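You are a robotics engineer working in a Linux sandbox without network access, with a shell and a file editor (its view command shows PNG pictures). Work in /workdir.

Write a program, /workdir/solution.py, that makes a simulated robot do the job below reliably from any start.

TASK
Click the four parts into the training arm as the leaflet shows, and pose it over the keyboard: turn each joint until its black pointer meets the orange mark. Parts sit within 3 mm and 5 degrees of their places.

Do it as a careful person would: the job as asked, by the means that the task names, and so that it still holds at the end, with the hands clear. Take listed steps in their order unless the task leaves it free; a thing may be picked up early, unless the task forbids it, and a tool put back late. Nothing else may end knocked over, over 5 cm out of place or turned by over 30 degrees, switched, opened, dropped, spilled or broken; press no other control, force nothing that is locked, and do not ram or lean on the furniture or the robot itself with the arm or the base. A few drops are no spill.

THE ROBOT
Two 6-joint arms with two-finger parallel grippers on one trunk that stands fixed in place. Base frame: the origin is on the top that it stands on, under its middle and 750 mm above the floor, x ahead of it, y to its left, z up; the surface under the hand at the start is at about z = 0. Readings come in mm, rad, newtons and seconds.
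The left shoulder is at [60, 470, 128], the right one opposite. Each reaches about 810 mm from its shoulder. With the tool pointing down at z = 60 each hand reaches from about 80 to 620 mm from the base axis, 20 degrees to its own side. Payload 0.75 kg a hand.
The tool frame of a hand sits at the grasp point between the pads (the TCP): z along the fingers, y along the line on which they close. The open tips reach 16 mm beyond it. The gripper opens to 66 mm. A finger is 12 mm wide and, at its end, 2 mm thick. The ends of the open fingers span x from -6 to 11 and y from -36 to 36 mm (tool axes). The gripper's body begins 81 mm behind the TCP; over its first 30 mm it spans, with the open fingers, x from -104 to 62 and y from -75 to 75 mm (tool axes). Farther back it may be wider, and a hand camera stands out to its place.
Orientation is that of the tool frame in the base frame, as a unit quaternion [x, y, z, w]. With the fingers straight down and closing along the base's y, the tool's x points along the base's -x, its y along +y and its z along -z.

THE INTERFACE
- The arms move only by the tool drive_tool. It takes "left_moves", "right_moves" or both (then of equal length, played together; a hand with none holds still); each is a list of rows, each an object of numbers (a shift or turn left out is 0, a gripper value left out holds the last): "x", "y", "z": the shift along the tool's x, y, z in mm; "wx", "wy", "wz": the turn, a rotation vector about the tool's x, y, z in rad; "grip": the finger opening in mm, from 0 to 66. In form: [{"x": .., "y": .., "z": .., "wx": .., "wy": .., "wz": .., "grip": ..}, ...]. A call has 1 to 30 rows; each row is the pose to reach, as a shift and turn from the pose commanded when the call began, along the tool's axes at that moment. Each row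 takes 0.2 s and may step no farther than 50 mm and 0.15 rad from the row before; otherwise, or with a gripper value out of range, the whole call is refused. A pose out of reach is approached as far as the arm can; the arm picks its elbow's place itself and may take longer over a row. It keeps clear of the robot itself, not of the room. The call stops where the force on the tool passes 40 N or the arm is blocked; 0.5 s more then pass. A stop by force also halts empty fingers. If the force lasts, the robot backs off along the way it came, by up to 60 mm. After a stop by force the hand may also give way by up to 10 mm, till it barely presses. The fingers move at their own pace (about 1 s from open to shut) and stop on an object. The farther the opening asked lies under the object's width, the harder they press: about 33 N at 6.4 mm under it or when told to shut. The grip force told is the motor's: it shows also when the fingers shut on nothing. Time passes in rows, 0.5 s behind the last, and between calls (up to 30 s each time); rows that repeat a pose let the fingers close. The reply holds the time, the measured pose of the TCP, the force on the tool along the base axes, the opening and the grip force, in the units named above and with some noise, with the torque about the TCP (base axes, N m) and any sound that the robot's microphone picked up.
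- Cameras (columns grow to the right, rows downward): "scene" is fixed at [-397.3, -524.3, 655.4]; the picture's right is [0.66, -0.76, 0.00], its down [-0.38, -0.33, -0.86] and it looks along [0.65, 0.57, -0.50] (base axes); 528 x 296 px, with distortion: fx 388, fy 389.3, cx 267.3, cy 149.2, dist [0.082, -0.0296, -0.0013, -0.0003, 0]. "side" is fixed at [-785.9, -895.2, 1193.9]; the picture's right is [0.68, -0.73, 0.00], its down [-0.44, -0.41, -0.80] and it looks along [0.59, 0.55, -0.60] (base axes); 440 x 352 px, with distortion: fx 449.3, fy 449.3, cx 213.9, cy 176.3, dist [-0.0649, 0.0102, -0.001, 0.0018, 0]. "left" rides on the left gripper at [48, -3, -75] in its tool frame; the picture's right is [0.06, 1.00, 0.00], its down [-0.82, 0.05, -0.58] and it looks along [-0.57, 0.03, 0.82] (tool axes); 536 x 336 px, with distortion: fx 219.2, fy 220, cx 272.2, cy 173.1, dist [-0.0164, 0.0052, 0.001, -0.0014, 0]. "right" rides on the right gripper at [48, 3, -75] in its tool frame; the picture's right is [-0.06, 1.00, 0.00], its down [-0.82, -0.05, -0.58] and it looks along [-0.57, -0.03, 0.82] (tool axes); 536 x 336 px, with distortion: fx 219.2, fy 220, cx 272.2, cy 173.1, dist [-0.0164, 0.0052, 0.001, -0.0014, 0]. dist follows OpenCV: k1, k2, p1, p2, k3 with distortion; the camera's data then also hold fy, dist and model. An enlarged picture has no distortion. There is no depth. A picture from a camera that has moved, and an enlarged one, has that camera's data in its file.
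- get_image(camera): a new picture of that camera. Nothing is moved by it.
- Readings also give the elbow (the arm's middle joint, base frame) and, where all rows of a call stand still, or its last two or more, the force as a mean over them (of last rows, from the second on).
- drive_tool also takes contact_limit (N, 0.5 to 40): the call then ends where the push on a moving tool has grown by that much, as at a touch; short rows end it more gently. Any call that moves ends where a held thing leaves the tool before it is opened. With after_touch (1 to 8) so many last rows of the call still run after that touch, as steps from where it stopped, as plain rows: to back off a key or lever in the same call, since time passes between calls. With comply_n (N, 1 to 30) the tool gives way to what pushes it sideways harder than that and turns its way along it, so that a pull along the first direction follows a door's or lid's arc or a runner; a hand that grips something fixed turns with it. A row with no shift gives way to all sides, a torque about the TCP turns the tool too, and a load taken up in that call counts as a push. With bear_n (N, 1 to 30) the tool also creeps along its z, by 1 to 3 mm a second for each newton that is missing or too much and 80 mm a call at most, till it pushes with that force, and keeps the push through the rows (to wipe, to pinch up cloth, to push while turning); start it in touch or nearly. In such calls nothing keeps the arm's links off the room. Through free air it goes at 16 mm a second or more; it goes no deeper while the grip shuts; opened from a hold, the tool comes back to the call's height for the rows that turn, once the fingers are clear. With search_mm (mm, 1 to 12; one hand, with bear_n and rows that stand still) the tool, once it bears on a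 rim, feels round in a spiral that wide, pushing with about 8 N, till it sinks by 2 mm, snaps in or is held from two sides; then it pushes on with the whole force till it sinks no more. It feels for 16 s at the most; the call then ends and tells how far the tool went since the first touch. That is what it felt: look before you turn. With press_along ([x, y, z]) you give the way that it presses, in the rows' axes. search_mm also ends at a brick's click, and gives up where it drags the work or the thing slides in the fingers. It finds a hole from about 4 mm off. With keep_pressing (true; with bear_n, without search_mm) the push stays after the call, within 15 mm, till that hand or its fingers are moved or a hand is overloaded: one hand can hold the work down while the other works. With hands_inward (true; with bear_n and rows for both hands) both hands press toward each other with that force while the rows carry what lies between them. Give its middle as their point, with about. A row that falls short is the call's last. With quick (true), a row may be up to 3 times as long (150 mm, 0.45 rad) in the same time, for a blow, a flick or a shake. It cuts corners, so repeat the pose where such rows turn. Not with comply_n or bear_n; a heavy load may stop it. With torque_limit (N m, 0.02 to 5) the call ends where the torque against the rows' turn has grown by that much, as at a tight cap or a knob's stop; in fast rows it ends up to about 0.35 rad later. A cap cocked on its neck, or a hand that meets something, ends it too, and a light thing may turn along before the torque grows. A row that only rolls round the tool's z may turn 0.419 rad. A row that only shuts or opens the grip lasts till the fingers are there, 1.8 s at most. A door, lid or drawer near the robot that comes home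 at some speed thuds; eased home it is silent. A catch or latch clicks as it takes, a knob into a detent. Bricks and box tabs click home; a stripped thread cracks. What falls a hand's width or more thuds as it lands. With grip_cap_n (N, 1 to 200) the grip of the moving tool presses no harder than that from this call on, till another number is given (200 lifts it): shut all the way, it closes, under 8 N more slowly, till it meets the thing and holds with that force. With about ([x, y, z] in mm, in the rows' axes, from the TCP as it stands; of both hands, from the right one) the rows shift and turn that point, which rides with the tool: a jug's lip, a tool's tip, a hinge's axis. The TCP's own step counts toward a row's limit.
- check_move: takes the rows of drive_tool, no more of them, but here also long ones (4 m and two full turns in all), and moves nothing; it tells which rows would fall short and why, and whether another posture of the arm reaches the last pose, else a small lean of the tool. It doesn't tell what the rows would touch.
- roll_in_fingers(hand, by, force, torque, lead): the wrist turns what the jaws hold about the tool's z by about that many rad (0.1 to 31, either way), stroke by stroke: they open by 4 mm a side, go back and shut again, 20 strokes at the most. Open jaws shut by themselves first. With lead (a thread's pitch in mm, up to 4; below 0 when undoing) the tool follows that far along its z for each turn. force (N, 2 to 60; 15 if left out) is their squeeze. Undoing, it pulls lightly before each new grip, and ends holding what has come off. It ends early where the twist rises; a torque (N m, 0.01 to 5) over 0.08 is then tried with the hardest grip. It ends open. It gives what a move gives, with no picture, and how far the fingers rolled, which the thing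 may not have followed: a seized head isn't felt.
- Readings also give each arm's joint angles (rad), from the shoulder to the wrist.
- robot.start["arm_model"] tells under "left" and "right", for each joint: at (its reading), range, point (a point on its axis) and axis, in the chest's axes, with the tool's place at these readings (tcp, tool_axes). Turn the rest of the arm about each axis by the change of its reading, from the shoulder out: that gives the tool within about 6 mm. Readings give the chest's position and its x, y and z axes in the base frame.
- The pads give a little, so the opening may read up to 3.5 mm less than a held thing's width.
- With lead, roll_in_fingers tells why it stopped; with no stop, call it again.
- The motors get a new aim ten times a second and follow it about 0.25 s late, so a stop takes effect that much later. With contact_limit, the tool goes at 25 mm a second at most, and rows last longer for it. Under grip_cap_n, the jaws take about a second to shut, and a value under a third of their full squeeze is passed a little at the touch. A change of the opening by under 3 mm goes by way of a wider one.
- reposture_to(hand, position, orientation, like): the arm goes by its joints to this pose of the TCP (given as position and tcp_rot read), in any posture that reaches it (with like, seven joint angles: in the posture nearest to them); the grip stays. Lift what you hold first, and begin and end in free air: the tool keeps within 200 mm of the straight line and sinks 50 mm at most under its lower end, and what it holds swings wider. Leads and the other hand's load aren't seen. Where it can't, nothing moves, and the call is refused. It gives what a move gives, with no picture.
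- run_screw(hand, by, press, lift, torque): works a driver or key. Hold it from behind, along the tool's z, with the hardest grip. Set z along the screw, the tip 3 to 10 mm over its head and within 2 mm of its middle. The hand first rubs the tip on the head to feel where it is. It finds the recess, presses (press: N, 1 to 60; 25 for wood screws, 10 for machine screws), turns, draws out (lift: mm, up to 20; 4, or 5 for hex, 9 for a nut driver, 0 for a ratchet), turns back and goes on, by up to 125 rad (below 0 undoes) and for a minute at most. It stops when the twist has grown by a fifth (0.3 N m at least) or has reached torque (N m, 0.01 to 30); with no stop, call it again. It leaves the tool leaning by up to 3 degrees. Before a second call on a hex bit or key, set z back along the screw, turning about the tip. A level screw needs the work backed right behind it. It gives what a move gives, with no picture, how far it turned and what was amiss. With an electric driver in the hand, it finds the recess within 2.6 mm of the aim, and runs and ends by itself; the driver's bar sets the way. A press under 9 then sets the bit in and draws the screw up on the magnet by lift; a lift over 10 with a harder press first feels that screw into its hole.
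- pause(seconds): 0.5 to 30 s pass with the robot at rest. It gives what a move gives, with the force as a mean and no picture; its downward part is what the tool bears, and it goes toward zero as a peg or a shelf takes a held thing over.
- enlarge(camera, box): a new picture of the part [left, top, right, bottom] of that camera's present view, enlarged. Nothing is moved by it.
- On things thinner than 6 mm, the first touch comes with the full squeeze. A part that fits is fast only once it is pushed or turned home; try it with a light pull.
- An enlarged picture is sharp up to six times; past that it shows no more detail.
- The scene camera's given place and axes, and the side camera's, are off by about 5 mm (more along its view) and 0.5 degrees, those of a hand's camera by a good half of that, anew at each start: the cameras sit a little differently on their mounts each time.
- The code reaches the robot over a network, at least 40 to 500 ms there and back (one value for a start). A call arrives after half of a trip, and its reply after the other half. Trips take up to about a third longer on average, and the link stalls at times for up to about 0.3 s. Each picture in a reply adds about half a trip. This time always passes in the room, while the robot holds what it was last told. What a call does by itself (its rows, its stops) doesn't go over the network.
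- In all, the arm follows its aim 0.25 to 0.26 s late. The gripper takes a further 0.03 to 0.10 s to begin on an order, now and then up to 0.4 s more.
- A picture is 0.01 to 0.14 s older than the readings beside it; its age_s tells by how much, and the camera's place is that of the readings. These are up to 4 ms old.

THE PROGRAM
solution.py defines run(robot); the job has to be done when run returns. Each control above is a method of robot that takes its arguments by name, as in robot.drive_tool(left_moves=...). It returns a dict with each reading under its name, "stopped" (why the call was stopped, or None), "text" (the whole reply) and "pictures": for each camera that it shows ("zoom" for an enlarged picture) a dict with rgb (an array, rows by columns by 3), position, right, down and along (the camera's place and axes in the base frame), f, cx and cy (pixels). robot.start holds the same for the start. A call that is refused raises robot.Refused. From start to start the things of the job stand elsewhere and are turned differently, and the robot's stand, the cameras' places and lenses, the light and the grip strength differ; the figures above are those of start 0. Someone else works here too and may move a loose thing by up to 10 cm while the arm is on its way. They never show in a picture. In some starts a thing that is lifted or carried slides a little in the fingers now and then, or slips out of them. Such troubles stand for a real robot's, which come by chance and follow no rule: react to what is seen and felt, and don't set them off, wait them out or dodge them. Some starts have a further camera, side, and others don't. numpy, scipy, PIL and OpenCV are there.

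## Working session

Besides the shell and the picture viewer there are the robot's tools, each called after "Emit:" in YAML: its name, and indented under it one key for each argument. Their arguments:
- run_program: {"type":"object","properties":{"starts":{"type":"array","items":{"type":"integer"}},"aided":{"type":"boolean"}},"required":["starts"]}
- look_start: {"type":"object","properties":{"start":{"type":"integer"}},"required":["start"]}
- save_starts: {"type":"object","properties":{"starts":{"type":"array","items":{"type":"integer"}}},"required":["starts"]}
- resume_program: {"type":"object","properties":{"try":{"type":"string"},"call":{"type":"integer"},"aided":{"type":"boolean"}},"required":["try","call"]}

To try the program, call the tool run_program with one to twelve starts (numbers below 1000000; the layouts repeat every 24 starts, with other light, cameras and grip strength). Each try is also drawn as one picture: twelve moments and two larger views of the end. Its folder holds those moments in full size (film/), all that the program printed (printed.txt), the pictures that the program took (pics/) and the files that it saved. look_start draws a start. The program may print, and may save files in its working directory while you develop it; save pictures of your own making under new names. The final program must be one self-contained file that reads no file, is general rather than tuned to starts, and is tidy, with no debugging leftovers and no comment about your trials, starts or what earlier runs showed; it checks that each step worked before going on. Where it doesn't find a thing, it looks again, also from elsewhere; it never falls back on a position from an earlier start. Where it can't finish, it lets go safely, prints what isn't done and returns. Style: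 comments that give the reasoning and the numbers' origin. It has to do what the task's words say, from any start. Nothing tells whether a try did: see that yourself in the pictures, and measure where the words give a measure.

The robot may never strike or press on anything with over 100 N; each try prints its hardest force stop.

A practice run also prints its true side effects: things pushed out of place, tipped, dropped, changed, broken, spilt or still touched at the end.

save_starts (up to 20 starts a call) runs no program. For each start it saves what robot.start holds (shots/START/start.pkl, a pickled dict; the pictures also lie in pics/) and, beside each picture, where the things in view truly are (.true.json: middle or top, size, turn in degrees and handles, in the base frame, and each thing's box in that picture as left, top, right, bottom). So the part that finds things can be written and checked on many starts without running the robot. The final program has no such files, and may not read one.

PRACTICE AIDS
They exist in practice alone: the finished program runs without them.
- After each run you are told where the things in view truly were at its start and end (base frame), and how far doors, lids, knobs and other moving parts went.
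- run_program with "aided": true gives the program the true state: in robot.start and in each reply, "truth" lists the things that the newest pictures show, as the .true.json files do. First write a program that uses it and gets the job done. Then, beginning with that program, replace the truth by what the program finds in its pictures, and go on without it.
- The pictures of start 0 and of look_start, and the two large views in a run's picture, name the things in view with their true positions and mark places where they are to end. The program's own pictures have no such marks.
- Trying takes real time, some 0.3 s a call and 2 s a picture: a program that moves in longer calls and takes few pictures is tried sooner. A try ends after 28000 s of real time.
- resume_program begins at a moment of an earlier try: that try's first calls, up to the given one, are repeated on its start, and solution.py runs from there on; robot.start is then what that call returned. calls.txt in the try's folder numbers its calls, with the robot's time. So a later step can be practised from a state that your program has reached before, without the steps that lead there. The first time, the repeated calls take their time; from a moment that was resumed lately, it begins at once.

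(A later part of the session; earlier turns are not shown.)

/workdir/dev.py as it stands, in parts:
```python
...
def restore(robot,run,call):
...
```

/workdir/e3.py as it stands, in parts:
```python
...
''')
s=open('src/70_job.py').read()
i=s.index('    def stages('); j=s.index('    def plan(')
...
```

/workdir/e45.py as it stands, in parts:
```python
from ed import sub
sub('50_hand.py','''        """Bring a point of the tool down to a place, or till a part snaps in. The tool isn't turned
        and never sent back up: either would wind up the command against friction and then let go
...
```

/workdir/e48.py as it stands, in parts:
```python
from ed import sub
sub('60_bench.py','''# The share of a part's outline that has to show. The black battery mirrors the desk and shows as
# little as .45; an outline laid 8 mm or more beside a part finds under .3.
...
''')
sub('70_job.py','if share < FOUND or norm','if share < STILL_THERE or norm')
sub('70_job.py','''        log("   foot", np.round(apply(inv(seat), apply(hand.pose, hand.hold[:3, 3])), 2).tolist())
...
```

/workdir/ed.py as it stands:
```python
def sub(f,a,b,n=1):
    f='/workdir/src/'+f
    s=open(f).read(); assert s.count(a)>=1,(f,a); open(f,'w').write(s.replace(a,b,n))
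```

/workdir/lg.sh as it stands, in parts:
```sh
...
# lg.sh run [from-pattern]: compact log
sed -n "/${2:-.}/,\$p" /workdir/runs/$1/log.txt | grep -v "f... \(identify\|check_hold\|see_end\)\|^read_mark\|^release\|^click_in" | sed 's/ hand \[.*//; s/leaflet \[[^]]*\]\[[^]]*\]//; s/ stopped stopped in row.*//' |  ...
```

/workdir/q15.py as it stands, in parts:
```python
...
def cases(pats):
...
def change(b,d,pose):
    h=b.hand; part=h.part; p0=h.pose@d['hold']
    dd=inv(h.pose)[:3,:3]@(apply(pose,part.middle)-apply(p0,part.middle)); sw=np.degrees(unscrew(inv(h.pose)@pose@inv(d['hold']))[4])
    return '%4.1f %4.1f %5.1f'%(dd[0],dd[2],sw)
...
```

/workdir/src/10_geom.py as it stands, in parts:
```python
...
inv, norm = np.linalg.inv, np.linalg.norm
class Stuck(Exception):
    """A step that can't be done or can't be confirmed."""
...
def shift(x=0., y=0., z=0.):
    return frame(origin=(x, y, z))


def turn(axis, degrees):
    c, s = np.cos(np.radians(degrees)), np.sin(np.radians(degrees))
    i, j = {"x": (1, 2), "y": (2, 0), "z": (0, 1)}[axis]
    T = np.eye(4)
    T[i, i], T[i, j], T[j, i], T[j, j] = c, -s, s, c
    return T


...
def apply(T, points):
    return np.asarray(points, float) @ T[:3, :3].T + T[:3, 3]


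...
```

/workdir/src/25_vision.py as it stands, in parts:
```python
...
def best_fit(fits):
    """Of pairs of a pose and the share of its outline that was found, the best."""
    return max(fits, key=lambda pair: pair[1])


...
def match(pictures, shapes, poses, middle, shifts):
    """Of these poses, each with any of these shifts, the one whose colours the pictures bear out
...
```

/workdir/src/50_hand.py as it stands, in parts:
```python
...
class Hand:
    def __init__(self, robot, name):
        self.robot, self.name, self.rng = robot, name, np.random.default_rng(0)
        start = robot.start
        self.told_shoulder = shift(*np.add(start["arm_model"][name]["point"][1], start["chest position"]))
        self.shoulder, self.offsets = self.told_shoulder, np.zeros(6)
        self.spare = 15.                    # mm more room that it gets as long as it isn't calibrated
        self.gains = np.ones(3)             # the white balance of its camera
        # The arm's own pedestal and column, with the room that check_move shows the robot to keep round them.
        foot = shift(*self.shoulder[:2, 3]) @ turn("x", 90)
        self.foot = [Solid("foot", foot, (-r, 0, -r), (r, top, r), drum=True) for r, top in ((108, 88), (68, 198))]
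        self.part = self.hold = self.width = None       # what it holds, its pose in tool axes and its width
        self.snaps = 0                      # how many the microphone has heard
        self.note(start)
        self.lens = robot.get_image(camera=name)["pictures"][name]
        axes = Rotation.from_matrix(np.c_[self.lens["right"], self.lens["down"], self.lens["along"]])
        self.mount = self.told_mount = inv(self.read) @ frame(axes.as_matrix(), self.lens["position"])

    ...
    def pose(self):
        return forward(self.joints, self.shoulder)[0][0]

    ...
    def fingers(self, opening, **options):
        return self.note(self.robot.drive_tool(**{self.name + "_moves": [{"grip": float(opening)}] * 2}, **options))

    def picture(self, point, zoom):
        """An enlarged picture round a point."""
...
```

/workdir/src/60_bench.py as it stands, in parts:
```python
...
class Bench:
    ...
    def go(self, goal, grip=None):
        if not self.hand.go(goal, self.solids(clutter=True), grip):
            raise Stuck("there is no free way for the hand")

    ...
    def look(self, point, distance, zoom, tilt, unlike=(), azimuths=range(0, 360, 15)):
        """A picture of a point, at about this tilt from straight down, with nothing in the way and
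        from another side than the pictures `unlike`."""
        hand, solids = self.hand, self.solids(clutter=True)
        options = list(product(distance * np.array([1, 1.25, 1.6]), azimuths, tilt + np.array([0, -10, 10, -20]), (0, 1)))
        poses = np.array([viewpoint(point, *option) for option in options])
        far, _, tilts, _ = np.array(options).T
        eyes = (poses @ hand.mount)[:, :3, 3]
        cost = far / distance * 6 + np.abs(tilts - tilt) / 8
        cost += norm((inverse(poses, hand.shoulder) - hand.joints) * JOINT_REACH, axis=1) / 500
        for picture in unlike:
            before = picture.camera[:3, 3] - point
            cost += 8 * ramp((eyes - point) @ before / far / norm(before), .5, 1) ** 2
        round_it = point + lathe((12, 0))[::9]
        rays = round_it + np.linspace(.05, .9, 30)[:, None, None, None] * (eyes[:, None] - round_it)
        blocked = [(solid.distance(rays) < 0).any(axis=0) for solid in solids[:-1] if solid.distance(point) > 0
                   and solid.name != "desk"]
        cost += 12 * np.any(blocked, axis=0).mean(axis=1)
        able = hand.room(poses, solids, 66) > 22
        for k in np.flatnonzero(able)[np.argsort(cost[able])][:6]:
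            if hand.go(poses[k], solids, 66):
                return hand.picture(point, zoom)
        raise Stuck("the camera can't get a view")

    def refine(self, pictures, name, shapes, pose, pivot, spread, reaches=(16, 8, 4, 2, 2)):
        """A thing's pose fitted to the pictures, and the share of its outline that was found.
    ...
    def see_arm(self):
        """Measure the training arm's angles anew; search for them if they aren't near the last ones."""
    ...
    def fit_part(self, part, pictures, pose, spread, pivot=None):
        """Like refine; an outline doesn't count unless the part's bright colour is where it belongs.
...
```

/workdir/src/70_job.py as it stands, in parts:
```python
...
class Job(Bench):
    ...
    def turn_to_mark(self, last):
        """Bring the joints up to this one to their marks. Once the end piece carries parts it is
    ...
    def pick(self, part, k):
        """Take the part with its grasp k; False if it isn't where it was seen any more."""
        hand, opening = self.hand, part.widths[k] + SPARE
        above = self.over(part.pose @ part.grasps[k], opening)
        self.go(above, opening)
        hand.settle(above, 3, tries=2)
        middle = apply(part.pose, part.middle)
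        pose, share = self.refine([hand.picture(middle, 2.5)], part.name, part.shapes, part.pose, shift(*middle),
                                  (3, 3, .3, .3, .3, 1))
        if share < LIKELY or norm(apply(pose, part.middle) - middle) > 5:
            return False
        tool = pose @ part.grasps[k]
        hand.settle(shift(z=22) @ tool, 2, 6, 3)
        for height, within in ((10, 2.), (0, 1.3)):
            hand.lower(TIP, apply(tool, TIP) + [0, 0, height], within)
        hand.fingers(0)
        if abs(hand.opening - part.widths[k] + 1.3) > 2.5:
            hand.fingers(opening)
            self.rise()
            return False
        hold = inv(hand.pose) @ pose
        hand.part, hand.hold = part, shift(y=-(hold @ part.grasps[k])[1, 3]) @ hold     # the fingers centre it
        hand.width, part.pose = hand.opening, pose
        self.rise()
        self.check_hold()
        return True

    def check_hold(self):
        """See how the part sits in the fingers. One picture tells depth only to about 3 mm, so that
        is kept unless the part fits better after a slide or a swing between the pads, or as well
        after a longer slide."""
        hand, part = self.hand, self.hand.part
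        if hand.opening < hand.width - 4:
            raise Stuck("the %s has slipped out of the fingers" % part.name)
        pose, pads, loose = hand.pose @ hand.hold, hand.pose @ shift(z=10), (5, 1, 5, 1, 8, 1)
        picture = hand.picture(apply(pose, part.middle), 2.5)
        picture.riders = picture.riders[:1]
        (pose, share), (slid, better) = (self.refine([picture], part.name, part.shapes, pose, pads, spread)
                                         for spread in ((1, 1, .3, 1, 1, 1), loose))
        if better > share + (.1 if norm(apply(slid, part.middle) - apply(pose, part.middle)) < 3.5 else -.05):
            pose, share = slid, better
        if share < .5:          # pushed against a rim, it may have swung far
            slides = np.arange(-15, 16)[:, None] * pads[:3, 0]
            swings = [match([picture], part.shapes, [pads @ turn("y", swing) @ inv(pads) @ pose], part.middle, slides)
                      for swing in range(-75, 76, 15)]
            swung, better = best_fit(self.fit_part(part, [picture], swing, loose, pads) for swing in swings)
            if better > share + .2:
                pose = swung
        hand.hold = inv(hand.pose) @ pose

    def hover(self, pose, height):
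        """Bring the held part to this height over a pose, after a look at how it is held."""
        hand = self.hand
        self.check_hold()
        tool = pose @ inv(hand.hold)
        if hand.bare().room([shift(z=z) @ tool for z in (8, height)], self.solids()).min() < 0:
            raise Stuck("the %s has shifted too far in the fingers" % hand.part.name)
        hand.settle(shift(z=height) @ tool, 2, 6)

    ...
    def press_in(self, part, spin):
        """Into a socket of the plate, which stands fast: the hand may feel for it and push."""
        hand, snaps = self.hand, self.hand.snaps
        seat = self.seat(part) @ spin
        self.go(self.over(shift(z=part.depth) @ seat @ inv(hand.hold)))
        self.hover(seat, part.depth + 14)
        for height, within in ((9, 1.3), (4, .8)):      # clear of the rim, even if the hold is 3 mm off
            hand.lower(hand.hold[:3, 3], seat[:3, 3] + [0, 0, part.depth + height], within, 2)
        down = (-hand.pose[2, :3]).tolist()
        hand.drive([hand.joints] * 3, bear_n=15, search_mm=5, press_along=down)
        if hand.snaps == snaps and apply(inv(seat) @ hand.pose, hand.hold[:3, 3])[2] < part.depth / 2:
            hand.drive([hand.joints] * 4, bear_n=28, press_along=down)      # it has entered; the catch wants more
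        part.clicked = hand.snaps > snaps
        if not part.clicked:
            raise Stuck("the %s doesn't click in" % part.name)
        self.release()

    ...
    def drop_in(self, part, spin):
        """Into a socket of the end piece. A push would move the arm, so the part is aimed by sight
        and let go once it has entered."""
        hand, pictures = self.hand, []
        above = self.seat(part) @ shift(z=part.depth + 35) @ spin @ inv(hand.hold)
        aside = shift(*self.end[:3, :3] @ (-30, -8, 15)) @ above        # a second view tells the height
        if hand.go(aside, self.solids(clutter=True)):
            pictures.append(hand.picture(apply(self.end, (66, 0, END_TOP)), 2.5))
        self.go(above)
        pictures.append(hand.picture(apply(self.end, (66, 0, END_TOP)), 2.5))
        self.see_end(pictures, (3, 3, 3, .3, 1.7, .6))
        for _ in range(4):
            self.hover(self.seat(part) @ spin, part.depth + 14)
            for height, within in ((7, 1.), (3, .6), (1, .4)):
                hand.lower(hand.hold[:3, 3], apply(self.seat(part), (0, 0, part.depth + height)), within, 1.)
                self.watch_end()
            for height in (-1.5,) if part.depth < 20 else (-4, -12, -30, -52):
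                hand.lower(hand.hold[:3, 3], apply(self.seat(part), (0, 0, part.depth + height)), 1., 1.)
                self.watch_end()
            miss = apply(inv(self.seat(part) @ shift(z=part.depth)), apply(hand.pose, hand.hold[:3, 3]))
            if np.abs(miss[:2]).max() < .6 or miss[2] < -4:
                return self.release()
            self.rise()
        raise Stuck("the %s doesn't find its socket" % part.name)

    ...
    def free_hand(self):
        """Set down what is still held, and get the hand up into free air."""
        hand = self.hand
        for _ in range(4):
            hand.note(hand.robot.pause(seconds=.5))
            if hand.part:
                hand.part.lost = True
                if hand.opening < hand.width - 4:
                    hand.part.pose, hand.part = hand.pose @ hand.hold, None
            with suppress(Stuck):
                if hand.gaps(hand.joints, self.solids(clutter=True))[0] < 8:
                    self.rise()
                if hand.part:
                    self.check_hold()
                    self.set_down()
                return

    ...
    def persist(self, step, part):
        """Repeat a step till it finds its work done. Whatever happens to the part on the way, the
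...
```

```bash
cd /workdir && cat > q16.py <<'EOF'
from q15 import *
R={}
for run,n,name,k,b,d in cases(sys.argv[2:]):
    if name not in sys.argv[1]: continue
    h=b.hand; part=h.part; pose=h.pose@h.hold; pads=h.pose@shift(z=10); P=h.picture(); P.riders=P.riders[:1]; out=[]; sh=[]
    for spread in ((1,1,.3,1,.2,1),(3,1,6,1,.2,1),(1,1,.3,1,1,1),(5,1,5,1,8,1)):
        p,s=b.refine([P],part.name,part.shapes,pose,pads,spread); out.append('%.2f %s'%(s,change(b,d,p))); sh.append(s)
    V=np.array([o.split() for o in out],float)
    def rule(a,c): return c if c[0]>a[0]+(.1 if norm(a[1:3]-c[1:3])<3.5 else -.05) else a
    new,old=rule(V[0],V[1]),rule(V[2],V[3]); R.setdefault(name,[]).append((new,old))
    if norm(new[1:3]-old[1:3])>1.2 or abs(new[3]-old[3])>2.5: print(run.replace('start',''),n,name,k,'new',new,'old',old,'|',out[1])
for name,r in R.items():
    r=np.array(r); print(name,len(r),'share',np.percentile(r[:,0,0],[0,5,25,50]),np.percentile(r[:,1,0],[0,5,25,50]))
EOF
python3 q16.py battery 043_start2 045 048 051 055 056 & python3 q16.py radio,signal,stylus 045 048 051 055 056 > v/o.txt; wait; cat v/o.txt
```

```text
043_2 37 battery 1 new [ 0.64 -3.9   4.4  -0.1 ] old [0.68 0.5  0.   2.  ] | 0.64 -3.9  4.4  -0.1
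043_2 38 battery 2 new [ 0.41 -1.7   4.7   0.  ] old [ 0.35 -0.6   4.7   4.5 ] | 0.41 -1.7  4.7   0.0
043_2 39 battery 3 new [ 0.72 -3.1   4.9  -0.3 ] old [ 0.41 -0.8   0.   -1.  ] | 0.72 -3.1  4.9  -0.3
043_2 40 battery 4 new [ 0.69 -1.6   3.8  -0.2 ] old [ 0.42 -0.    0.1  -0.1 ] | 0.69 -1.6  3.8  -0.2
043_2 41 battery 5* new [ 0.72 -3.4   7.1  -0.2 ] old [0.66 0.5  5.1  8.9 ] | 0.72 -3.4  7.1  -0.2
043_21 37 battery 1 new [ 0.54 -4.4   5.9  -0.1 ] old [ 0.62  0.7  -0.1   2.2 ] | 0.54 -4.4  5.9  -0.1
045_10 38 battery 2 new [ 0.7 -1.9  5.8  0.1] old [0.78 0.4  0.8  3.5 ] | 0.70 -1.9  5.8   0.1
045_1024 44 battery 2 new [ 0.78 -0.9   3.   -0.1 ] old [0.77 0.3  1.8  2.1 ] | 0.78 -0.9  3.0  -0.1
048_12 48 battery 2 new [ 0.68 -0.1   3.2   0.1 ] old [0.79 1.   2.9  3.4 ] | 0.68 -0.1  3.2   0.1
048_23 199 battery 1 new [ 0.24  1.6  -0.2   0.  ] old [ 0.71  2.6  -0.2   4.6 ] | 0.27  2.2 -2.0   0.0
048_23 215 battery 2 new [ 0.39 -5.7   7.8  -0.1 ] old [ 0.84 -0.1  -0.1  -0.7 ] | 0.39 -5.7  7.8  -0.1
048_23 219 battery 1 new [ 0.69 -4.    5.8  -0.1 ] old [ 0.78  0.4  -0.3  -0.3 ] | 0.69 -4.0  5.8  -0.1
048_23 220 battery 2 new [ 0.7 -4.1  5.6 -0.1] old [ 0.49 -0.   -0.1  -0.1 ] | 0.70 -4.1  5.6  -0.1
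048_23 221 battery 3 new [ 0.69 -4.    5.5  -0.1 ] old [ 0.79 -1.   -0.1  -4.  ] | 0.69 -4.0  5.5  -0.1
048_23 228 battery 1 new [ 0.68 -4.5   6.3  -0.1 ] old [ 0.78  0.1  -0.2  -1.  ] | 0.68 -4.5  6.3  -0.1
048_23 229 battery 2 new [ 0.7 -3.8  5.1 -0.1] old [ 0.78 -0.1  -0.   -0.6 ] | 0.70 -3.8  5.1  -0.1
048_23 230 battery 3 new [ 0.7 -3.2  4.3 -0.1] old [ 0.47  0.1  -0.1   0.3 ] | 0.70 -3.2  4.3  -0.1
048_23 231 battery 4 new [ 0.69 -3.4   4.6  -0.1 ] old [ 0.77  0.   -0.2  -0.2 ] | 0.69 -3.4  4.6  -0.1
048_23 232 battery 5* new [ 0.7 -3.1  3.9 -0.1] old [ 0.77 -0.   -0.3  -0.5 ] | 0.70 -3.1  3.9  -0.1
051_2000 39 battery 2 new [0.57 1.   0.2  0.4 ] old [0.71 0.3  2.7  1.3 ] | 0.63  0.2  2.6   0.6
051_61 41 battery 1 new [ 0.7 -2.5  3.  -0.1] old [0.57 0.3  0.3  2.4 ] | 0.70 -2.5  3.0  -0.1
051_61 42 battery 2 new [ 0.68 -4.3   5.2  -0.1 ] old [ 0.75 -0.9  -0.2  -4.  ] | 0.68 -4.3  5.2  -0.1
055_2009 37 battery 1 new [ 0.69 -3.5   4.6  -0.1 ] old [ 0.51 -0.   -0.1  -0.4 ] | 0.69 -3.5  4.6  -0.1
055_2009 38 battery 2 new [ 0.68 -2.9   3.7  -0.1 ] old [ 0.76 -0.1  -0.1  -0.6 ] | 0.68 -2.9  3.7  -0.1
055_2010 43 battery 1 new [ 0.69 -4.4   5.8  -0.1 ] old [ 0.69  0.4  -0.1   1.4 ] | 0.69 -4.4  5.8  -0.1
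055_2010 44 battery 2 new [ 0.38 -5.4   7.3  -0.1 ] old [ 0.46 -0.2   0.1  -0.6 ] | 0.38 -5.4  7.3  -0.1
056_2016 38 battery 2 new [ 0.29 -0.9   4.9   0.  ] old [0.34 0.7  4.7  6.1 ] | 0.29 -0.9  4.9   0.0
056_2016 40 battery 4* new [ 0.62  0.3  -0.4  -0.3 ] old [ 0.74 -0.9   0.1  -3.5 ] | 0.62  0.4 -0.5  -0.3
056_2018 37 battery 1 new [ 0.66 -4.1   6.2  -0.1 ] old [0.48 0.   0.4  0.1 ] | 0.66 -4.1  6.2  -0.1
056_2018 38 battery 2 new [ 0.7 -3.9  5.5 -0.1] old [ 0.79 -0.3   0.   -1.1 ] | 0.70 -3.9  5.5  -0.1
056_2019 39 battery 2 new [ 0.68 -4.7   6.3  -0.1 ] old [ 0.77 -0.2  -0.   -1.2 ] | 0.68 -4.7  6.3  -0.1
056_2021 40 battery 1 new [ 0.69 -4.3   5.4  -0.1 ] old [ 0.48 -0.2   0.1   0.5 ] | 0.69 -4.3  5.4  -0.1
056_2022 37 battery 1 new [ 0.65 -3.5   8.4  -0.1 ] old [ 0.74 -1.7   5.   -2.6 ] | 0.65 -3.5  8.4  -0.1
056_2024 44 battery 1 new [ 0.69 -2.1   3.4  -0.1 ] old [0.47 0.2  0.3  0.  ] | 0.69 -2.1  3.4  -0.1
056_2024 45 battery 2 new [ 0.69 -1.9   2.8  -0.1 ] old [ 0.65 -0.4   0.1  -1.7 ] | 0.69 -1.9  2.8  -0.1
battery 119 share [0.24 0.28 0.66 0.71] [0.26 0.31 0.67 0.76]
045_28 32 radio 1 new [ 0.89  0.2  -0.2   0.1 ] old [ 0.92 -0.9   0.   -3.4 ] | 0.89  0.3 -0.3   0.1
048_12 42 radio 2 new [ 0.46 -4.6   5.1  -0.1 ] old [ 0.62 -3.    4.8  -5.6 ] | 0.46 -4.6  5.1  -0.1
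048_12 43 radio 3 new [ 0.44 -2.   -0.    0.1 ] old [ 0.64  3.3   3.2  12.4 ] | 0.46 -2.6  1.8   0.0
radio 80 share [0.44 0.55 0.67 0.78] [0.53 0.58 0.67 0.79]
signal 119 share [0.52 0.62 0.75 0.79] [0.53 0.66 0.75 0.79]
stylus 65 share [0.57 0.68 0.75 0.81] [0.6  0.71 0.78 0.84]
```

```bash
cd /workdir && cat > q16.py <<'EOF'
from q15 import *
R={}
for run,n,name,k,b,d in cases(sys.argv[2:]):
    if name not in sys.argv[1]: continue
    h=b.hand; part=h.part; pose=h.pose@h.hold; pads=h.pose@shift(z=10); P=h.picture(); P.riders=P.riders[:1]; out=[]; sh=[]
    for spread,piv in (((1,1,.3,1,.3,1),pads),((.2,.2,6,.2,.2,.5),shift(*pads[:3,3])),((1,1,.3,1,1,1),pads),((5,1,5,1,8,1),pads)):
        p,s=b.refine([P],part.name,part.shapes,pose,piv,spread); out.append('%.2f %s'%(s,change(b,d,p))); sh.append(s)
    V=np.array([o.split() for o in out],float)
    def rule(a,c): return c if c[0]>a[0]+(.1 if norm(a[1:3]-c[1:3])<3.5 else -.05) else a
    new,old=rule(V[0],V[1]),rule(V[2],V[3]); R.setdefault(name,[]).append((new,old))
    if norm(new[1:3]-old[1:3])>1.2 or abs(new[3]-old[3])>2.5: print(run.replace('start',''),n,name,k,'new',new,'old',old,'|',out[0],'|',out[1],'g',np.round(-h.pose[2,[0,2]],2))
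for name,r in R.items():
    r=np.array(r); print(name,len(r),'share',np.percentile(r[:,0,0],[0,5,25,50]),np.percentile(r[:,1,0],[0,5,25,50]))
EOF
python3 q16.py battery 043_start2 045 048 051 055 056 & python3 q16.py radio,signal,stylus 045 048 051 055 056 > v/o.txt; wait; cat v/o.txt
```

```text
043_2 38 battery 2 new [ 0.44 -1.5   4.5   0.1 ] old [ 0.35 -0.6   4.7   4.5 ] | 0.11 -2.6 -0.2  -0.1 | 0.44 -1.5  4.5   0.1 g [-0.31  0.95]
043_2 39 battery 3 new [ 0.74 -2.7   4.3  -0.6 ] old [ 0.41 -0.8   0.   -1.  ] | 0.41 -0.9  0.0  -0.5 | 0.74 -2.7  4.3  -0.6 g [-0.39  0.92]
043_2 40 battery 4 new [ 0.67 -1.7   3.9  -0.1 ] old [ 0.42 -0.    0.1  -0.1 ] | 0.42 -0.0  0.1  -0.1 | 0.67 -1.7  3.9  -0.1 g [-0.42  0.91]
043_2 41 battery 5* new [ 0.72 -3.3   7.   -0.2 ] old [0.66 0.5  5.1  8.9 ] | 0.43 -0.3 -0.0  -0.2 | 0.72 -3.3  7.0  -0.2 g [-0.38  0.93]
045_10 38 battery 2 new [ 0.54 -0.1   0.1  -0.  ] old [0.78 0.4  0.8  3.5 ] | 0.54 -0.1  0.1  -0.0 | 0.52 -0.1  0.2   0.0 g [-0.64  0.77]
045_1024 44 battery 2 new [ 0.78 -0.9   3.1  -0.1 ] old [0.77 0.3  1.8  2.1 ] | 0.51 -0.3  1.8   0.1 | 0.78 -0.9  3.1  -0.1 g [-0.34  0.94]
045_21 50 battery 1 new [ 0.71  2.    4.1  -0.8 ] old [ 0.77  1.3   5.1  -1.7 ] | 0.24  1.9  0.0   0.0 | 0.71  2.0  4.1  -0.8 g [0.49 0.87]
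048_12 48 battery 2 new [ 0.67 -0.2   3.2  -0.1 ] old [0.79 1.   2.9  3.4 ] | 0.43  0.7  0.6  -0.1 | 0.67 -0.2  3.2  -0.1 g [-0.34  0.94]
048_23 39 battery 3 new [ 0.32  2.7   0.1  -0.1 ] old [ 0.33  1.6   3.7  -0.1 ] | 0.32  2.7  0.1  -0.1 | 0.05 -2.6  7.2  -0.0 g [-0.34  0.94]
048_23 199 battery 1 new [ 0.24  1.7  -0.3   0.1 ] old [ 0.71  2.6  -0.2   4.6 ] | 0.24  1.7 -0.3   0.1 | 0.21  1.0  1.9   0.0 g [0.42 0.91]
048_23 203 battery 5* new [ 0.44 -0.7   0.    0.  ] old [ 0.83 -2.5   6.8   1.2 ] | 0.44 -0.7  0.0   0.0 | 0.35 -0.5 -0.7   0.0 g [0.47 0.88]
048_23 221 battery 3 new [ 0.52  0.   -0.1   0.  ] old [ 0.79 -1.   -0.1  -4.  ] | 0.52  0.0 -0.1   0.0 | 0.52  0.0 -0.1  -0.0 g [-0.27  0.96]
048_23 232 battery 5* new [ 0.67 -1.2   0.9  -1.7 ] old [ 0.77 -0.   -0.3  -0.5 ] | 0.67 -1.2  0.9  -1.7 | 0.47  0.0 -0.2  -0.0 g [-0.3   0.95]
051_61 41 battery 1 new [ 0.7 -1.   0.6 -1.5] old [0.57 0.3  0.3  2.4 ] | 0.70 -1.0  0.6  -1.5 | 0.45 -0.1  0.0   0.0 g [-0.37  0.93]
051_61 42 battery 2 new [ 0.45 -0.   -0.   -0.1 ] old [ 0.75 -0.9  -0.2  -4.  ] | 0.45 -0.0 -0.0  -0.1 | 0.45  0.0 -0.0  -0.0 g [-0.31  0.95]
055_2009 38 battery 2 new [ 0.66 -1.3   1.   -1.8 ] old [ 0.76 -0.1  -0.1  -0.6 ] | 0.66 -1.3  1.0  -1.8 | 0.45 -0.1 -0.0  -0.0 g [-0.26  0.96]
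056_2016 38 battery 2 new [ 0.29 -1.    5.1  -0.  ] old [0.34 0.7  4.7  6.1 ] | 0.32  3.5 -0.5   0.9 | 0.29 -1.0  5.1  -0.0 g [-0.24  0.97]
056_2016 40 battery 4* new [ 0.62  0.2  -0.3  -0.8 ] old [ 0.74 -0.9   0.1  -3.5 ] | 0.62  0.2 -0.3  -0.8 | 0.62  0.3 -0.4  -0.3 g [-0.15  0.99]
056_2022 37 battery 1 new [ 0.43 -1.3   5.3  -0.  ] old [ 0.74 -1.7   5.   -2.6 ] | 0.35 -0.8  0.0  -0.2 | 0.43 -1.3  5.3  -0.0 g [-0.25  0.97]
battery 119 share [0.24 0.28 0.48 0.71] [0.26 0.31 0.67 0.76]
045_21 33 radio 2 new [ 0.53 -0.7   4.4   0.  ] old [0.58 0.1  3.5  0.8 ] | 0.46  2.0  0.3   0.1 | 0.53 -0.7  4.4   0.0 g [-0.18  0.98]
045_28 32 radio 1 new [ 0.89  0.2  -0.1   0.2 ] old [ 0.92 -0.9   0.   -3.4 ] | 0.89  0.2 -0.1   0.2 | 0.89  0.3 -0.3   0.1 g [-0.31  0.95]
048_12 42 radio 2 new [ 0.73 -0.5   6.5  -0.  ] old [ 0.62 -3.    4.8  -5.6 ] | 0.27 -0.2  0.0  -0.0 | 0.73 -0.5  6.5  -0.0 g [-0.17  0.99]
048_12 43 radio 3 new [ 0.45 -2.1  -0.    0.2 ] old [ 0.64  3.3   3.2  12.4 ] | 0.45 -2.1 -0.0   0.2 | 0.43 -0.5  2.6  -0.0 g [-0.29  0.96]
051_2000 34 radio 2 new [ 0.46 -2.8  10.4  -0.  ] old [0.61 0.2  6.1  2.2 ] | 0.14  1.5  0.1  -0.1 | 0.46 -2.8 10.4  -0.0 g [-0.26  0.96]
radio 80 share [0.45 0.53 0.67 0.78] [0.53 0.58 0.67 0.79]
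signal 119 share [0.52 0.66 0.75 0.79] [0.53 0.66 0.75 0.79]
stylus 65 share [0.57 0.68 0.76 0.81] [0.6  0.71 0.78 0.84]
```

```bash
cd /workdir && cat > e49.py <<'EOF'
from ed import sub
s=open('src/70_job.py').read()
a=s.index('    def check_hold(self):'); b=s.index('    def hover(self')
s=s[:a]+'''    def check_hold(self):
        """See how the part sits in the fingers. One picture tells depth only to about 3 mm, and a
        swing hardly at all, for the battery mirrors what lies ahead of it. So the hold is kept
        unless the part fits better after sliding down, or as well after a longer slide. Only once
        it has been pushed against something may it have gone any way between the pads."""
        hand, part = self.hand, self.hand.part
        if hand.opening < hand.width - 4:
            raise Stuck("the %s has slipped out of the fingers" % part.name)
        held, pads = hand.pose @ hand.hold, hand.pose @ shift(z=10)
        picture = hand.picture(apply(held, part.middle), 2.5)
        picture.riders = picture.riders[:1]
        pose, share = self.refine([picture], part.name, part.shapes, held, pads, (1, 1, .3, 1, .2, 1))
        slid, better = best_fit(self.refine([picture], part.name, part.shapes, shift(z=-down) @ held, shift(*pads[:3, 3]),
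                                            (.2, .2, 3, .2, .2, .5), (8, 4, 2, 2)) for down in (0, 3, 6, 9))
        if better > share + (.1 if norm(apply(slid, part.middle) - apply(held, part.middle)) < 3.5 else -.05):
            pose, share = slid, better
        if hand.pushed:
            slides = np.arange(-15, 16)[:, None] * pads[:3, 0]
            swings = [match([picture], part.shapes, [pads @ turn("y", swing) @ inv(pads) @ held], part.middle, slides)
                      for swing in range(-75, 76, 15) if share < .5]
            swung, better = best_fit(self.fit_part(part, [picture], swing, (5, 1, 5, 1, 8, 1), pads)
                                     for swing in swings + [held])
            if better > share + .15:
                pose = swung
        hand.hold = inv(hand.pose) @ pose

'''+s[b:]
open('src/70_job.py','w').write(s)
sub('70_job.py','''        hand.width, part.pose = hand.opening, pose
''','''        hand.width, hand.pushed, part.pose = hand.opening, False, pose
''')
sub('70_job.py','''        down = (-hand.pose[2, :3]).tolist()
''','''        hand.pushed, down = True, (-hand.pose[2, :3]).tolist()
''')
sub('70_job.py','''            for height in (-1.5,) if part.depth < 20''','''            hand.pushed = True
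            for height in (-1.5,) if part.depth < 20''')
sub('50_hand.py','''        self.snaps = 0 ''','''        self.pushed = False                 # whether that has been pushed at a socket since it was taken
        self.snaps = 0 ''')
sub('70_job.py','''                hand.part.lost = True
                if hand.opening''','''                hand.part.lost = hand.pushed = True
                if hand.opening''')
EOF
python3 e49.py; cat > q16.py <<'EOF'
from q15 import *
R={}
for run,n,name,k,b,d in cases(sys.argv[2:]):
    if name not in sys.argv[1]: continue
    h=b.hand; part=h.part; h.pushed='*' in k; b.check_hold(); o=change(b,d,h.pose@h.hold); v=np.array(o.split(),float); R[name]=R.get(name,0)+1
    if norm(v[:2])>1.2 or abs(v[2])>1.2: print(run.replace('start',''),n,name,k,o,'g',np.round(-h.pose[2,[0,2]],2))
print(R)
EOF
python3 q16.py battery 043_start2 045 048 051 055 056 & python3 q16.py radio,signal,stylus 045 048 051 055 056 > v/o.txt; wait; cat v/o.txt
```

```text
043_2 38 battery 2 -1.6  4.6   0.0 g [-0.31  0.95]
043_2 39 battery 3 -2.7  4.3  -0.6 g [-0.39  0.92]
043_2 40 battery 4 -1.7  3.9  -0.1 g [-0.42  0.91]
043_2 41 battery 5* -3.3  7.0  -0.2 g [-0.38  0.93]
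045_1024 44 battery 2 -0.9  3.1  -0.1 g [-0.34  0.94]
045_21 50 battery 1  2.0  4.1  -0.8 g [0.49 0.87]
048_12 48 battery 2 -0.2  3.2  -0.1 g [-0.34  0.94]
048_23 39 battery 3  2.8  0.1  -0.0 g [-0.34  0.94]
048_23 40 battery 4 -2.6  7.5  -0.0 g [-0.36  0.93]
048_23 41 battery 5* -7.5  0.3  44.3 g [-0.35  0.93]
048_23 199 battery 1  1.6 -0.2   0.0 g [0.42 0.91]
051_2000 39 battery 2  0.2  2.6   0.6 g [-0.02  1.  ]
051_61 41 battery 1 -1.6  1.7  -0.5 g [-0.37  0.93]
055_2007 45 battery 2 -0.9  3.6   0.0 g [-0.24  0.97]
056_2016 38 battery 2 -1.0  5.1   0.0 g [-0.24  0.97]
056_2022 37 battery 1 -1.3  5.4  -0.0 g [-0.25  0.97]
056_2023 38 battery 2 -0.9  3.5  -0.1 g [-0.34  0.94]
056_2024 44 battery 1 -1.4  2.3  -0.6 g [-0.28  0.96]
056_2024 45 battery 2 -1.2  1.5  -0.6 g [-0.26  0.97]
{'battery': 119}
045_10 50 signal 1 -1.6  0.0  -0.1 g [0.01 1.  ]
045_11 48 signal 1 -1.2  0.4  -0.1 g [0.05 1.  ]
045_21 33 radio 2 -0.7  4.4   0.0 g [-0.18  0.98]
048_12 42 radio 2 -0.5  6.5   0.0 g [-0.17  0.99]
048_12 43 radio 3 -2.0 -0.0   0.1 g [-0.29  0.96]
051_12 33 radio 2 -0.6  2.4   0.1 g [-0.25  0.97]
051_2000 33 radio 1 -0.9  2.7  -0.0 g [-0.22  0.98]
051_2000 34 radio 2 -2.8 10.4   0.0 g [-0.26  0.96]
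055_2007 34 radio 2 -0.9  4.5  -0.0 g [-0.18  0.98]
056_2023 33 radio 2 -0.1  3.4  -0.1 g [-0.04  1.  ]
056_2024 33 radio 1 -0.7  3.1   0.1 g [-0.19  0.98]
056_2025 80 stylus 2 -0.0  2.5  -0.0 g [0.06 1.  ]
{'radio': 80, 'signal': 119, 'stylus': 65}
```

```bash
cd /workdir && cat > e50.py <<'EOF'
from ed import sub
sub('60_bench.py','''        options = list(product(distance * np.array([1, 1.25, 1.6]), azimuths, tilt + np.array([0, -10, 10, -20]), (0, 1)))
''','''        options = list(product(distance * np.array([1, 1.25, 1.6, 2.1]), azimuths, tilt + np.array([0, -10, 10, -20, -35]), (0, 1)))
''')
sub('60_bench.py','''        for k in np.flatnonzero(able)[np.argsort(cost[able])][:6]:
            if hand.go(poses[k], solids, 66):
''','''        for rank, k in enumerate(np.flatnonzero(able)[np.argsort(cost[able])]):
            if rank in (0, 1, 2, 4, 8, 16, 32, 64) and hand.go(poses[k], solids, 66):   # the next best is much the same
''')
EOF
python3 e50.py; cat x5.py; cat > x6.py <<'EOF'

def _run(robot):
    job=restore(robot.r,'056_start2016',403); stylus=job.parts[3]
    job.persist(job.click_in,stylus); job.see_arm(); job.turn_to_mark(3); print('Done.')
EOF
./mk.sh x6.py
```

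```text
def lower2(self, point, goal, within=1., step=3., slack=1.):
    floor=None
    for _ in range(12):
        miss = goal - apply(self.pose, point)
        if norm(miss[:2]) < within and miss[2] > -within / 2: return
        if floor is None and miss[2] > -within/2: floor = max(miss[2],0)+slack
        dz = min(miss[2],0) if floor is None or miss[2]<floor else miss[2]-floor
        self.line(shift(*miss[:2], dz) @ self.pose, step, rest=1)
def _run(robot):
    b=restore(robot.r,'051_start2004',83); h=b.hand; rng=np.random.default_rng(1)
    for k in range(9):
        spot=[(388,10,90),(297,50,150),(120,120,110),(465,283,150),(340,390,90),(112,-49,90),(388,10,90),(297,50,150),(465,283,150)][k]
        yaw=rng.uniform(-180,180); 
        for t in range(40):
            tool=pointing(spot,rng.uniform(-180,180),rng.choice([0,0,15]))
            if h.room([tool,shift(z=40)@tool],b.solids(),30).min()>10: break
        for name,f in (('old',_l),('new',lower2),('new0',lambda *a:lower2(*a,slack=0.))):
            b.go(shift(*rng.uniform(-30,30,2),90)@tool,30); b.go(shift(z=40)@tool); h.settle(shift(z=40)@tool,3,tries=2)
            h.settle(shift(z=22)@tool,2,6,3); out=[]
            for height,w in ((10,1.),(4,.6),(0,.4)):
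                c=NCALL[0]; goal=apply(tool,TIP)+[0,0,height]
                try: f(h,TIP,goal,w,2.)
                except Stuck: pass
                m=goal-apply(h.pose,TIP)
                out.append('%2d calls xy %.1f z %4.1f'%(NCALL[0]-c,norm(m[:2]),m[2]))
            log('%-16s %-5s'%(spot,name),' | '.join(out))
```

Emit:
resume_program:
  try: "056_start2016"
  call: 403
  aided: true

```text
start 2016: the program crashed; ended at 2125 s after 351 calls; force stops 0; side effects: none; picture: runs/057_start2016/film.png
truly, at the start (base frame, mm): battery pack middle [152.0, -51.0, 18.0], turned -7.0 degrees; radio receiver middle [282.0, 144.0, 25.0], turned 177.0 degrees; signal lamp middle [366.0, 90.0, 16.0], turned 40.0 degrees; stylus middle [307.0, 53.0, 63.0], turned 2.0 degrees; training arm shoulder middle [192.0, 210.0, 196.0], turned to 0.0 degrees (shut -30.0, open 75.0); training arm elbow middle [192.0, 274.0, 166.0], turned to 45.0 degrees (shut -75.0, open 45.0); left mouse button middle [322.0, -44.0, 23.0], slid to -0.0 (shut 0.0, open 1.0); scroll wheel middle [325.0, -59.0, 22.0], turned to -0.0 degrees (shut 0.0, open 360.0); right mouse button middle [318.0, -73.0, 23.0], slid to -0.0 (shut 0.0, open 1.0); mouse middle [295.0, -55.0, 18.0], turned -98.0 degrees; training arm wrist middle [192.0, 348.0, 145.0], turned to -45.0 degrees (shut -75.0, open 75.0); arm kit rack middle [207.0, 50.0, 40.0], turned 2.0 degrees; computer power button middle [387.0, -197.0, 317.0], slid to -0.0 (shut 0.0, open 1.0); eject button middle [388.0, -222.0, 255.0], slid to -0.0 (shut 0.0, open 1.0); disc tray middle [451.0, -214.0, 262.0], slid to 0.0 (shut 0.0, open 130.0); keypad point key middle [469.0, 21.0, 20.0], slid to -0.0 (shut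 0.0, open 4.0)
truly, at the end (base frame, mm): battery pack middle [120.0, 249.0, 33.0], turned -91.0 degrees; radio receiver middle [119.0, 171.0, 39.0], turned 89.0 degrees; signal lamp middle [349.0, 147.0, 10.0], turned 121.0 degrees; stylus middle [193.0, 350.0, 6.0], turned -63.0 degrees; training arm leaflet middle [265.0, -285.0, 115.0], turned -90.0 degrees; eject button middle [388.0, -222.0, 255.0], slid to -0.0 (shut 0.0, open 1.0); computer power button middle [387.0, -197.0, 317.0], slid to -0.0 (shut 0.0, open 1.0); training arm shoulder middle [273.0, 232.0, 148.0], turned to 60.0 degrees (shut -30.0, open 75.0); disc tray middle [451.0, -214.0, 262.0], slid to 0.0 (shut 0.0, open 130.0); training arm elbow middle [385.0, 260.0, 141.0], turned to -44.8 degrees (shut -75.0, open 45.0); blank disc middle [275.0, -550.0, 10.0], turned -90.0 degrees; disc holder middle [275.0, -550.0, 10.0], turned -90.0 degrees; training arm wrist middle [465.0, 280.0, 133.0], turned to -14.8 degrees (shut -75.0, open 75.0); twenty-four volt fan middle [425.0, -480.0, 13.0], turned -71.0 degrees; twenty-four volt fan rotor middle [425.0, -480.0, 11.0], turned to -0.0 degrees (shut 0.0, open 360.0); insulating tape middle [265.0, -655.0, 10.0], turned -90.0 degrees
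truly, parts that move: training arm shoulder turns from -30 (shut) to 75 (open) degrees: 0 at the start, -1.3 to 63.4 on the way, 60 at the end; training arm elbow turns from -75 (shut) to 45 (open) degrees: 45 at the start, -45.2 to 45 on the way, -44.8 at the end; left mouse button slides from 0 (shut) to 1 (open) mm: -0 at the start, -0 to -0 on the way, -0 at the end; scroll wheel turns from 0 (shut) to 360 (open) degrees: -0 at the start, -0 to -0 on the way, -0 at the end; right mouse button slides from 0 (shut) to 1 (open) mm: -0 at the start, -0 to -0 on the way, -0 at the end; training arm wrist turns from -75 (shut) to 75 (open) degrees: -45 at the start, -45.4 to -14.4 on the way, -14.8 at the end; computer power button slides from 0 (shut) to 1 (open) mm: -0 at the start, -0 to -0 on the way, -0 at the end; eject button slides from 0 (shut) to 1 (open) mm: -0 at the start, -0 to -0 on the way, -0 at the end
Traceback (most recent call last):
  File "solution.py", line 1836, in run
    try: _run(Spy(robot))
         ~~~~^^^^^^^^^^^^
  File "solution.py", line 1864, in _run
    job.persist(job.click_in,stylus); job.see_arm(); job.turn_to_mark(3); print('Done.')
    ~~~~~~~~~~~^^^^^^^^^^^^^^^^^^^^^
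  File "solution.py", line 1794, in g
    try: r=f(self,*a,**k)
           ~^^^^^^^^^^^^^
  File "solution.py", line 1683, in persist
    raise Stuck(trouble)
<run_path>.Stuck: there is no room to take the stylus
```

```bash
cd /workdir && grep -v "^  f[0-9]* \(fitted\|best_fit\|see_end\|check_hold\|see_plate\|fit_angles\|survey\)\|slab\|^see_plate\|^recover\|^free_hand\|^release" runs/057_start2016/log.txt | sed 's/leaflet \[[^]]*\]\[[^]]*\]//; s/ stopped stopped in row/ row/' | cut -c1-200 | head -50
```

```text
identify(stylus, [390.6 139.5 119. ]) c405-411 t1065 -> False [392.2 138.1 134.8] y-109.6 t1.7 | stylus [415.0, 269.0, 13.0][54.0, 98]
survey() c411-426 t1108 -> None [199.3  51.1   0. ] y2.4 t0.1
likely_places(stylus) c426-426 t1108 -> ([375. 300.  20.], [330. 336.  95.]) 
identify(stylus, [375. 300.  20.]) c426-435 t1155 -> True [444.2 243.6  26.4] y-15.3 t103.6 | stylus [415.0, 269.0, 13.0][54.0, 98]
   ** t1181.0 heard: click, click
see_arm() c453-458 t1206 -> None [ 44.7  61.2 -44.1 -14.8] |  elbow [-44.5] wrist [-14.7] shoulder [61.4] turret [44.6] arm [170.0, 212.0, 13.0][-91.0, 0]
swing(.., [ 45.   60.4 -44.4 -14.6]) c435-458 t1206 -> None hand [252.2 404.1 297.2] y149.8 t153.9 g65.9
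get_at(stylus) c435-458 t1206 -> None hand [252.2 404.1 297.2] y149.8 t153.9 g65.9
covered(stylus) c458-458 t1206 -> True hand [252.2 404.1 297.2] y149.8 t153.9 g65.9
plan(stylus, True) c458-458 t1206 -> (31, [154.8 -24.8   3.3] y-120.0 t86.0) hand [252.2 404.1 297.2] y149.8 t153.9 g65.9
  f057 pick 0.50 [-0.0, -0.02, 0.03, 0.0, -0.01, -0.3] [14]
check_hold() c471-472 t1243 -> None [-65.3   0.4  -5.5] y-180.0 t75.2
pick(stylus, 31) c458-472 t1243 -> True hand [387.8 284.   85.2] y145.4 t174.5 g13.7
check_hold() c474-475 t1252 -> None [-65.2   0.4  -5.4] y179.4 t75.2
   ~~ c489 lower [0.6, -0.9, -12.1] [-0.2, 3.1, -7.6] F[-1, 1, 3] [0.9, 3.7, -1.3] F[0, -2, 2] [1.2, 1.9, 0.2] F[1, -6, 4] [1.5, 0.6, 0.2] F[1, -4, 5] [1.5, -0.4, 0.3] F[0, -4, 6] [1.4, -1.0, 0.2] F[-
   foot stylus [-489.78, -149.39, -90.3]
   !! c491 short 24 mm 1.9 deg; q0 [-1.38, 0.65, 1.35, -0.29, 0.92, -2.25] goal [-1.37, 0.57, 1.26, -0.26, 1.08, -2.31] now [-1.37, 0.6, 1.27, -0.26, 1.06, -2.3] 
put([154.8 -24.8   3.3] y-120.0 t86.0) c472-491 t1284 -> None hand [126.7 -76.4  61. ] y-120.8 t162.3 g23.5
identify(stylus, [118.  -87.1   8.5]) c491-498 t1306 -> True [157.7 -24.4   2.8] y-161.3 t85.9 | stylus [141.0, -61.0, 6.0][148.0, 86]
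covered(stylus) c498-498 t1306 -> False hand [ 76.7 -84.1 168. ] y179.2 t168.6 g66.2
   ** t1332.2 heard: click
   ** t1333.9 heard: click
see_arm() c516-521 t1359 -> None [ 14.6  60.2 -44.8 -14.3] |  elbow [-44.8] wrist [-14.8] shoulder [60.0] turret [44.6] arm [170.0, 212.0, 13.0][-91.0, 0]
swing(.., [ 15.   60.  -45.  -14.8]) c498-521 t1359 -> None hand [246.6 405.5 423.3] y134.7 t153.4 g66.0
plan(stylus, False) c521-521 t1359 STUCK there is no room to take the stylus
see_arm() c528-533 t1398 -> None [ 14.8  59.9 -44.1 -15. ] |  elbow [-44.8] wrist [-14.8] shoulder [60.0] turret [14.9] arm [170.0, 212.0, 13.0][-91.0, 0]
identify(stylus, [118.2 -85.6   8. ]) c533-541 t1424 -> True [157.5 -24.8   2.4] y-158.2 t85.4 | stylus [141.0, -61.0, 6.0][148.0, 86]
covered(stylus) c541-541 t1424 -> False hand [ 78.6 -85.7 166.6] y179.4 t168.6 g66.0
plan(stylus, False) c541-541 t1424 -> (38, [152.5 326.9   3.2] y-8.2 t85.4) hand [ 78.6 -85.7 166.6] y179.4 t168.6 g66.0
  f107 pick 0.94 [-0.43, -0.51, -0.12, 0.01, 0.0, 0.38] [29]
check_hold() c555-556 t1462 -> None [71.1  1.2 13.2] y-175.2 t94.8
pick(stylus, 38) c541-556 t1462 -> True hand [121.5 -81.1  74.5] y57.4 t175.2 g13.8
check_hold() c558-559 t1473 -> None [71.2 -0.7 13.6] y-175.6 t94.8
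   foot stylus [-313.95, 120.11, -82.13]
put([152.5 326.9   3.2] y-8.2 t85.4) c556-565 t1488 -> None hand [210.2 360.7  75.1] y-153.2 t178.0 g23.9
identify(stylus, [217.  359.6   8.5]) c565-574 t1521 -> True [150.  328.    4.1] y16.0 t86.7 | stylus [193.0, 350.0, 6.0][-63.0, 86]
covered(stylus) c574-574 t1521 -> False hand [121.5 201.3 148. ] y-120.0 t133.9 g65.9
plan(stylus, False) c574-574 t1521 STUCK there is no room to take the stylus
see_arm() c580-585 t1557 -> None [ 14.5  59.9 -44.6 -13.8] |  elbow [-44.8] wrist [-14.8] shoulder [60.0] turret [14.9] arm [170.0, 212.0, 13.0][-91.0, 0]
identify(stylus, [214.1 362.7   8.3]) c585-594 t1589 -> True [150.4 328.3   4.9] y-0.1 t86.8 | stylus [193.0, 350.0, 6.0][-63.0, 86]
covered(stylus) c594-594 t1589 -> False hand [125.  199.5 154.8] y-118.3 t134.6 g65.9
plan(stylus, False) c594-594 t1589 STUCK there is no room to take the stylus
see_arm() c600-604 t1620 -> None [ 14.4  59.6 -43.6 -14.7] |  elbow [-44.8] wrist [-14.8] shoulder [60.0] turret [14.9] arm [170.0, 212.0, 13.0][-91.0, 0]
identify(stylus, [214.4 363.2   8.9]) c604-612 t1647 -> True [150.6 327.6   5.4] y11.7 t86.9 | stylus [193.0, 350.0, 6.0][-63.0, 86]
covered(stylus) c612-612 t1647 -> False hand [123.7 196.3 151.2] y-119.0 t134.3 g65.9
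plan(stylus, False) c612-612 t1647 STUCK there is no room to take the stylus
see_arm() c618-623 t1682 -> None [ 14.5  59.8 -44.4 -14.1] |  elbow [-44.8] wrist [-14.8] shoulder [60.0] turret [14.9] arm [170.0, 212.0, 13.0][-91.0, 0]
identify(stylus, [214.5 362.5   9.3]) c623-632 t1716 -> True [150.2 328.1   4.7] y21.5 t86.7 | stylus [193.0, 350.0, 6.0][-63.0, 86]
covered(stylus) c632-632 t1716 -> False hand [121.3 202.3 148.8] y-119.9 t133.6 g65.9
plan(stylus, False) c632-632 t1716 STUCK there is no room to take the stylus
```

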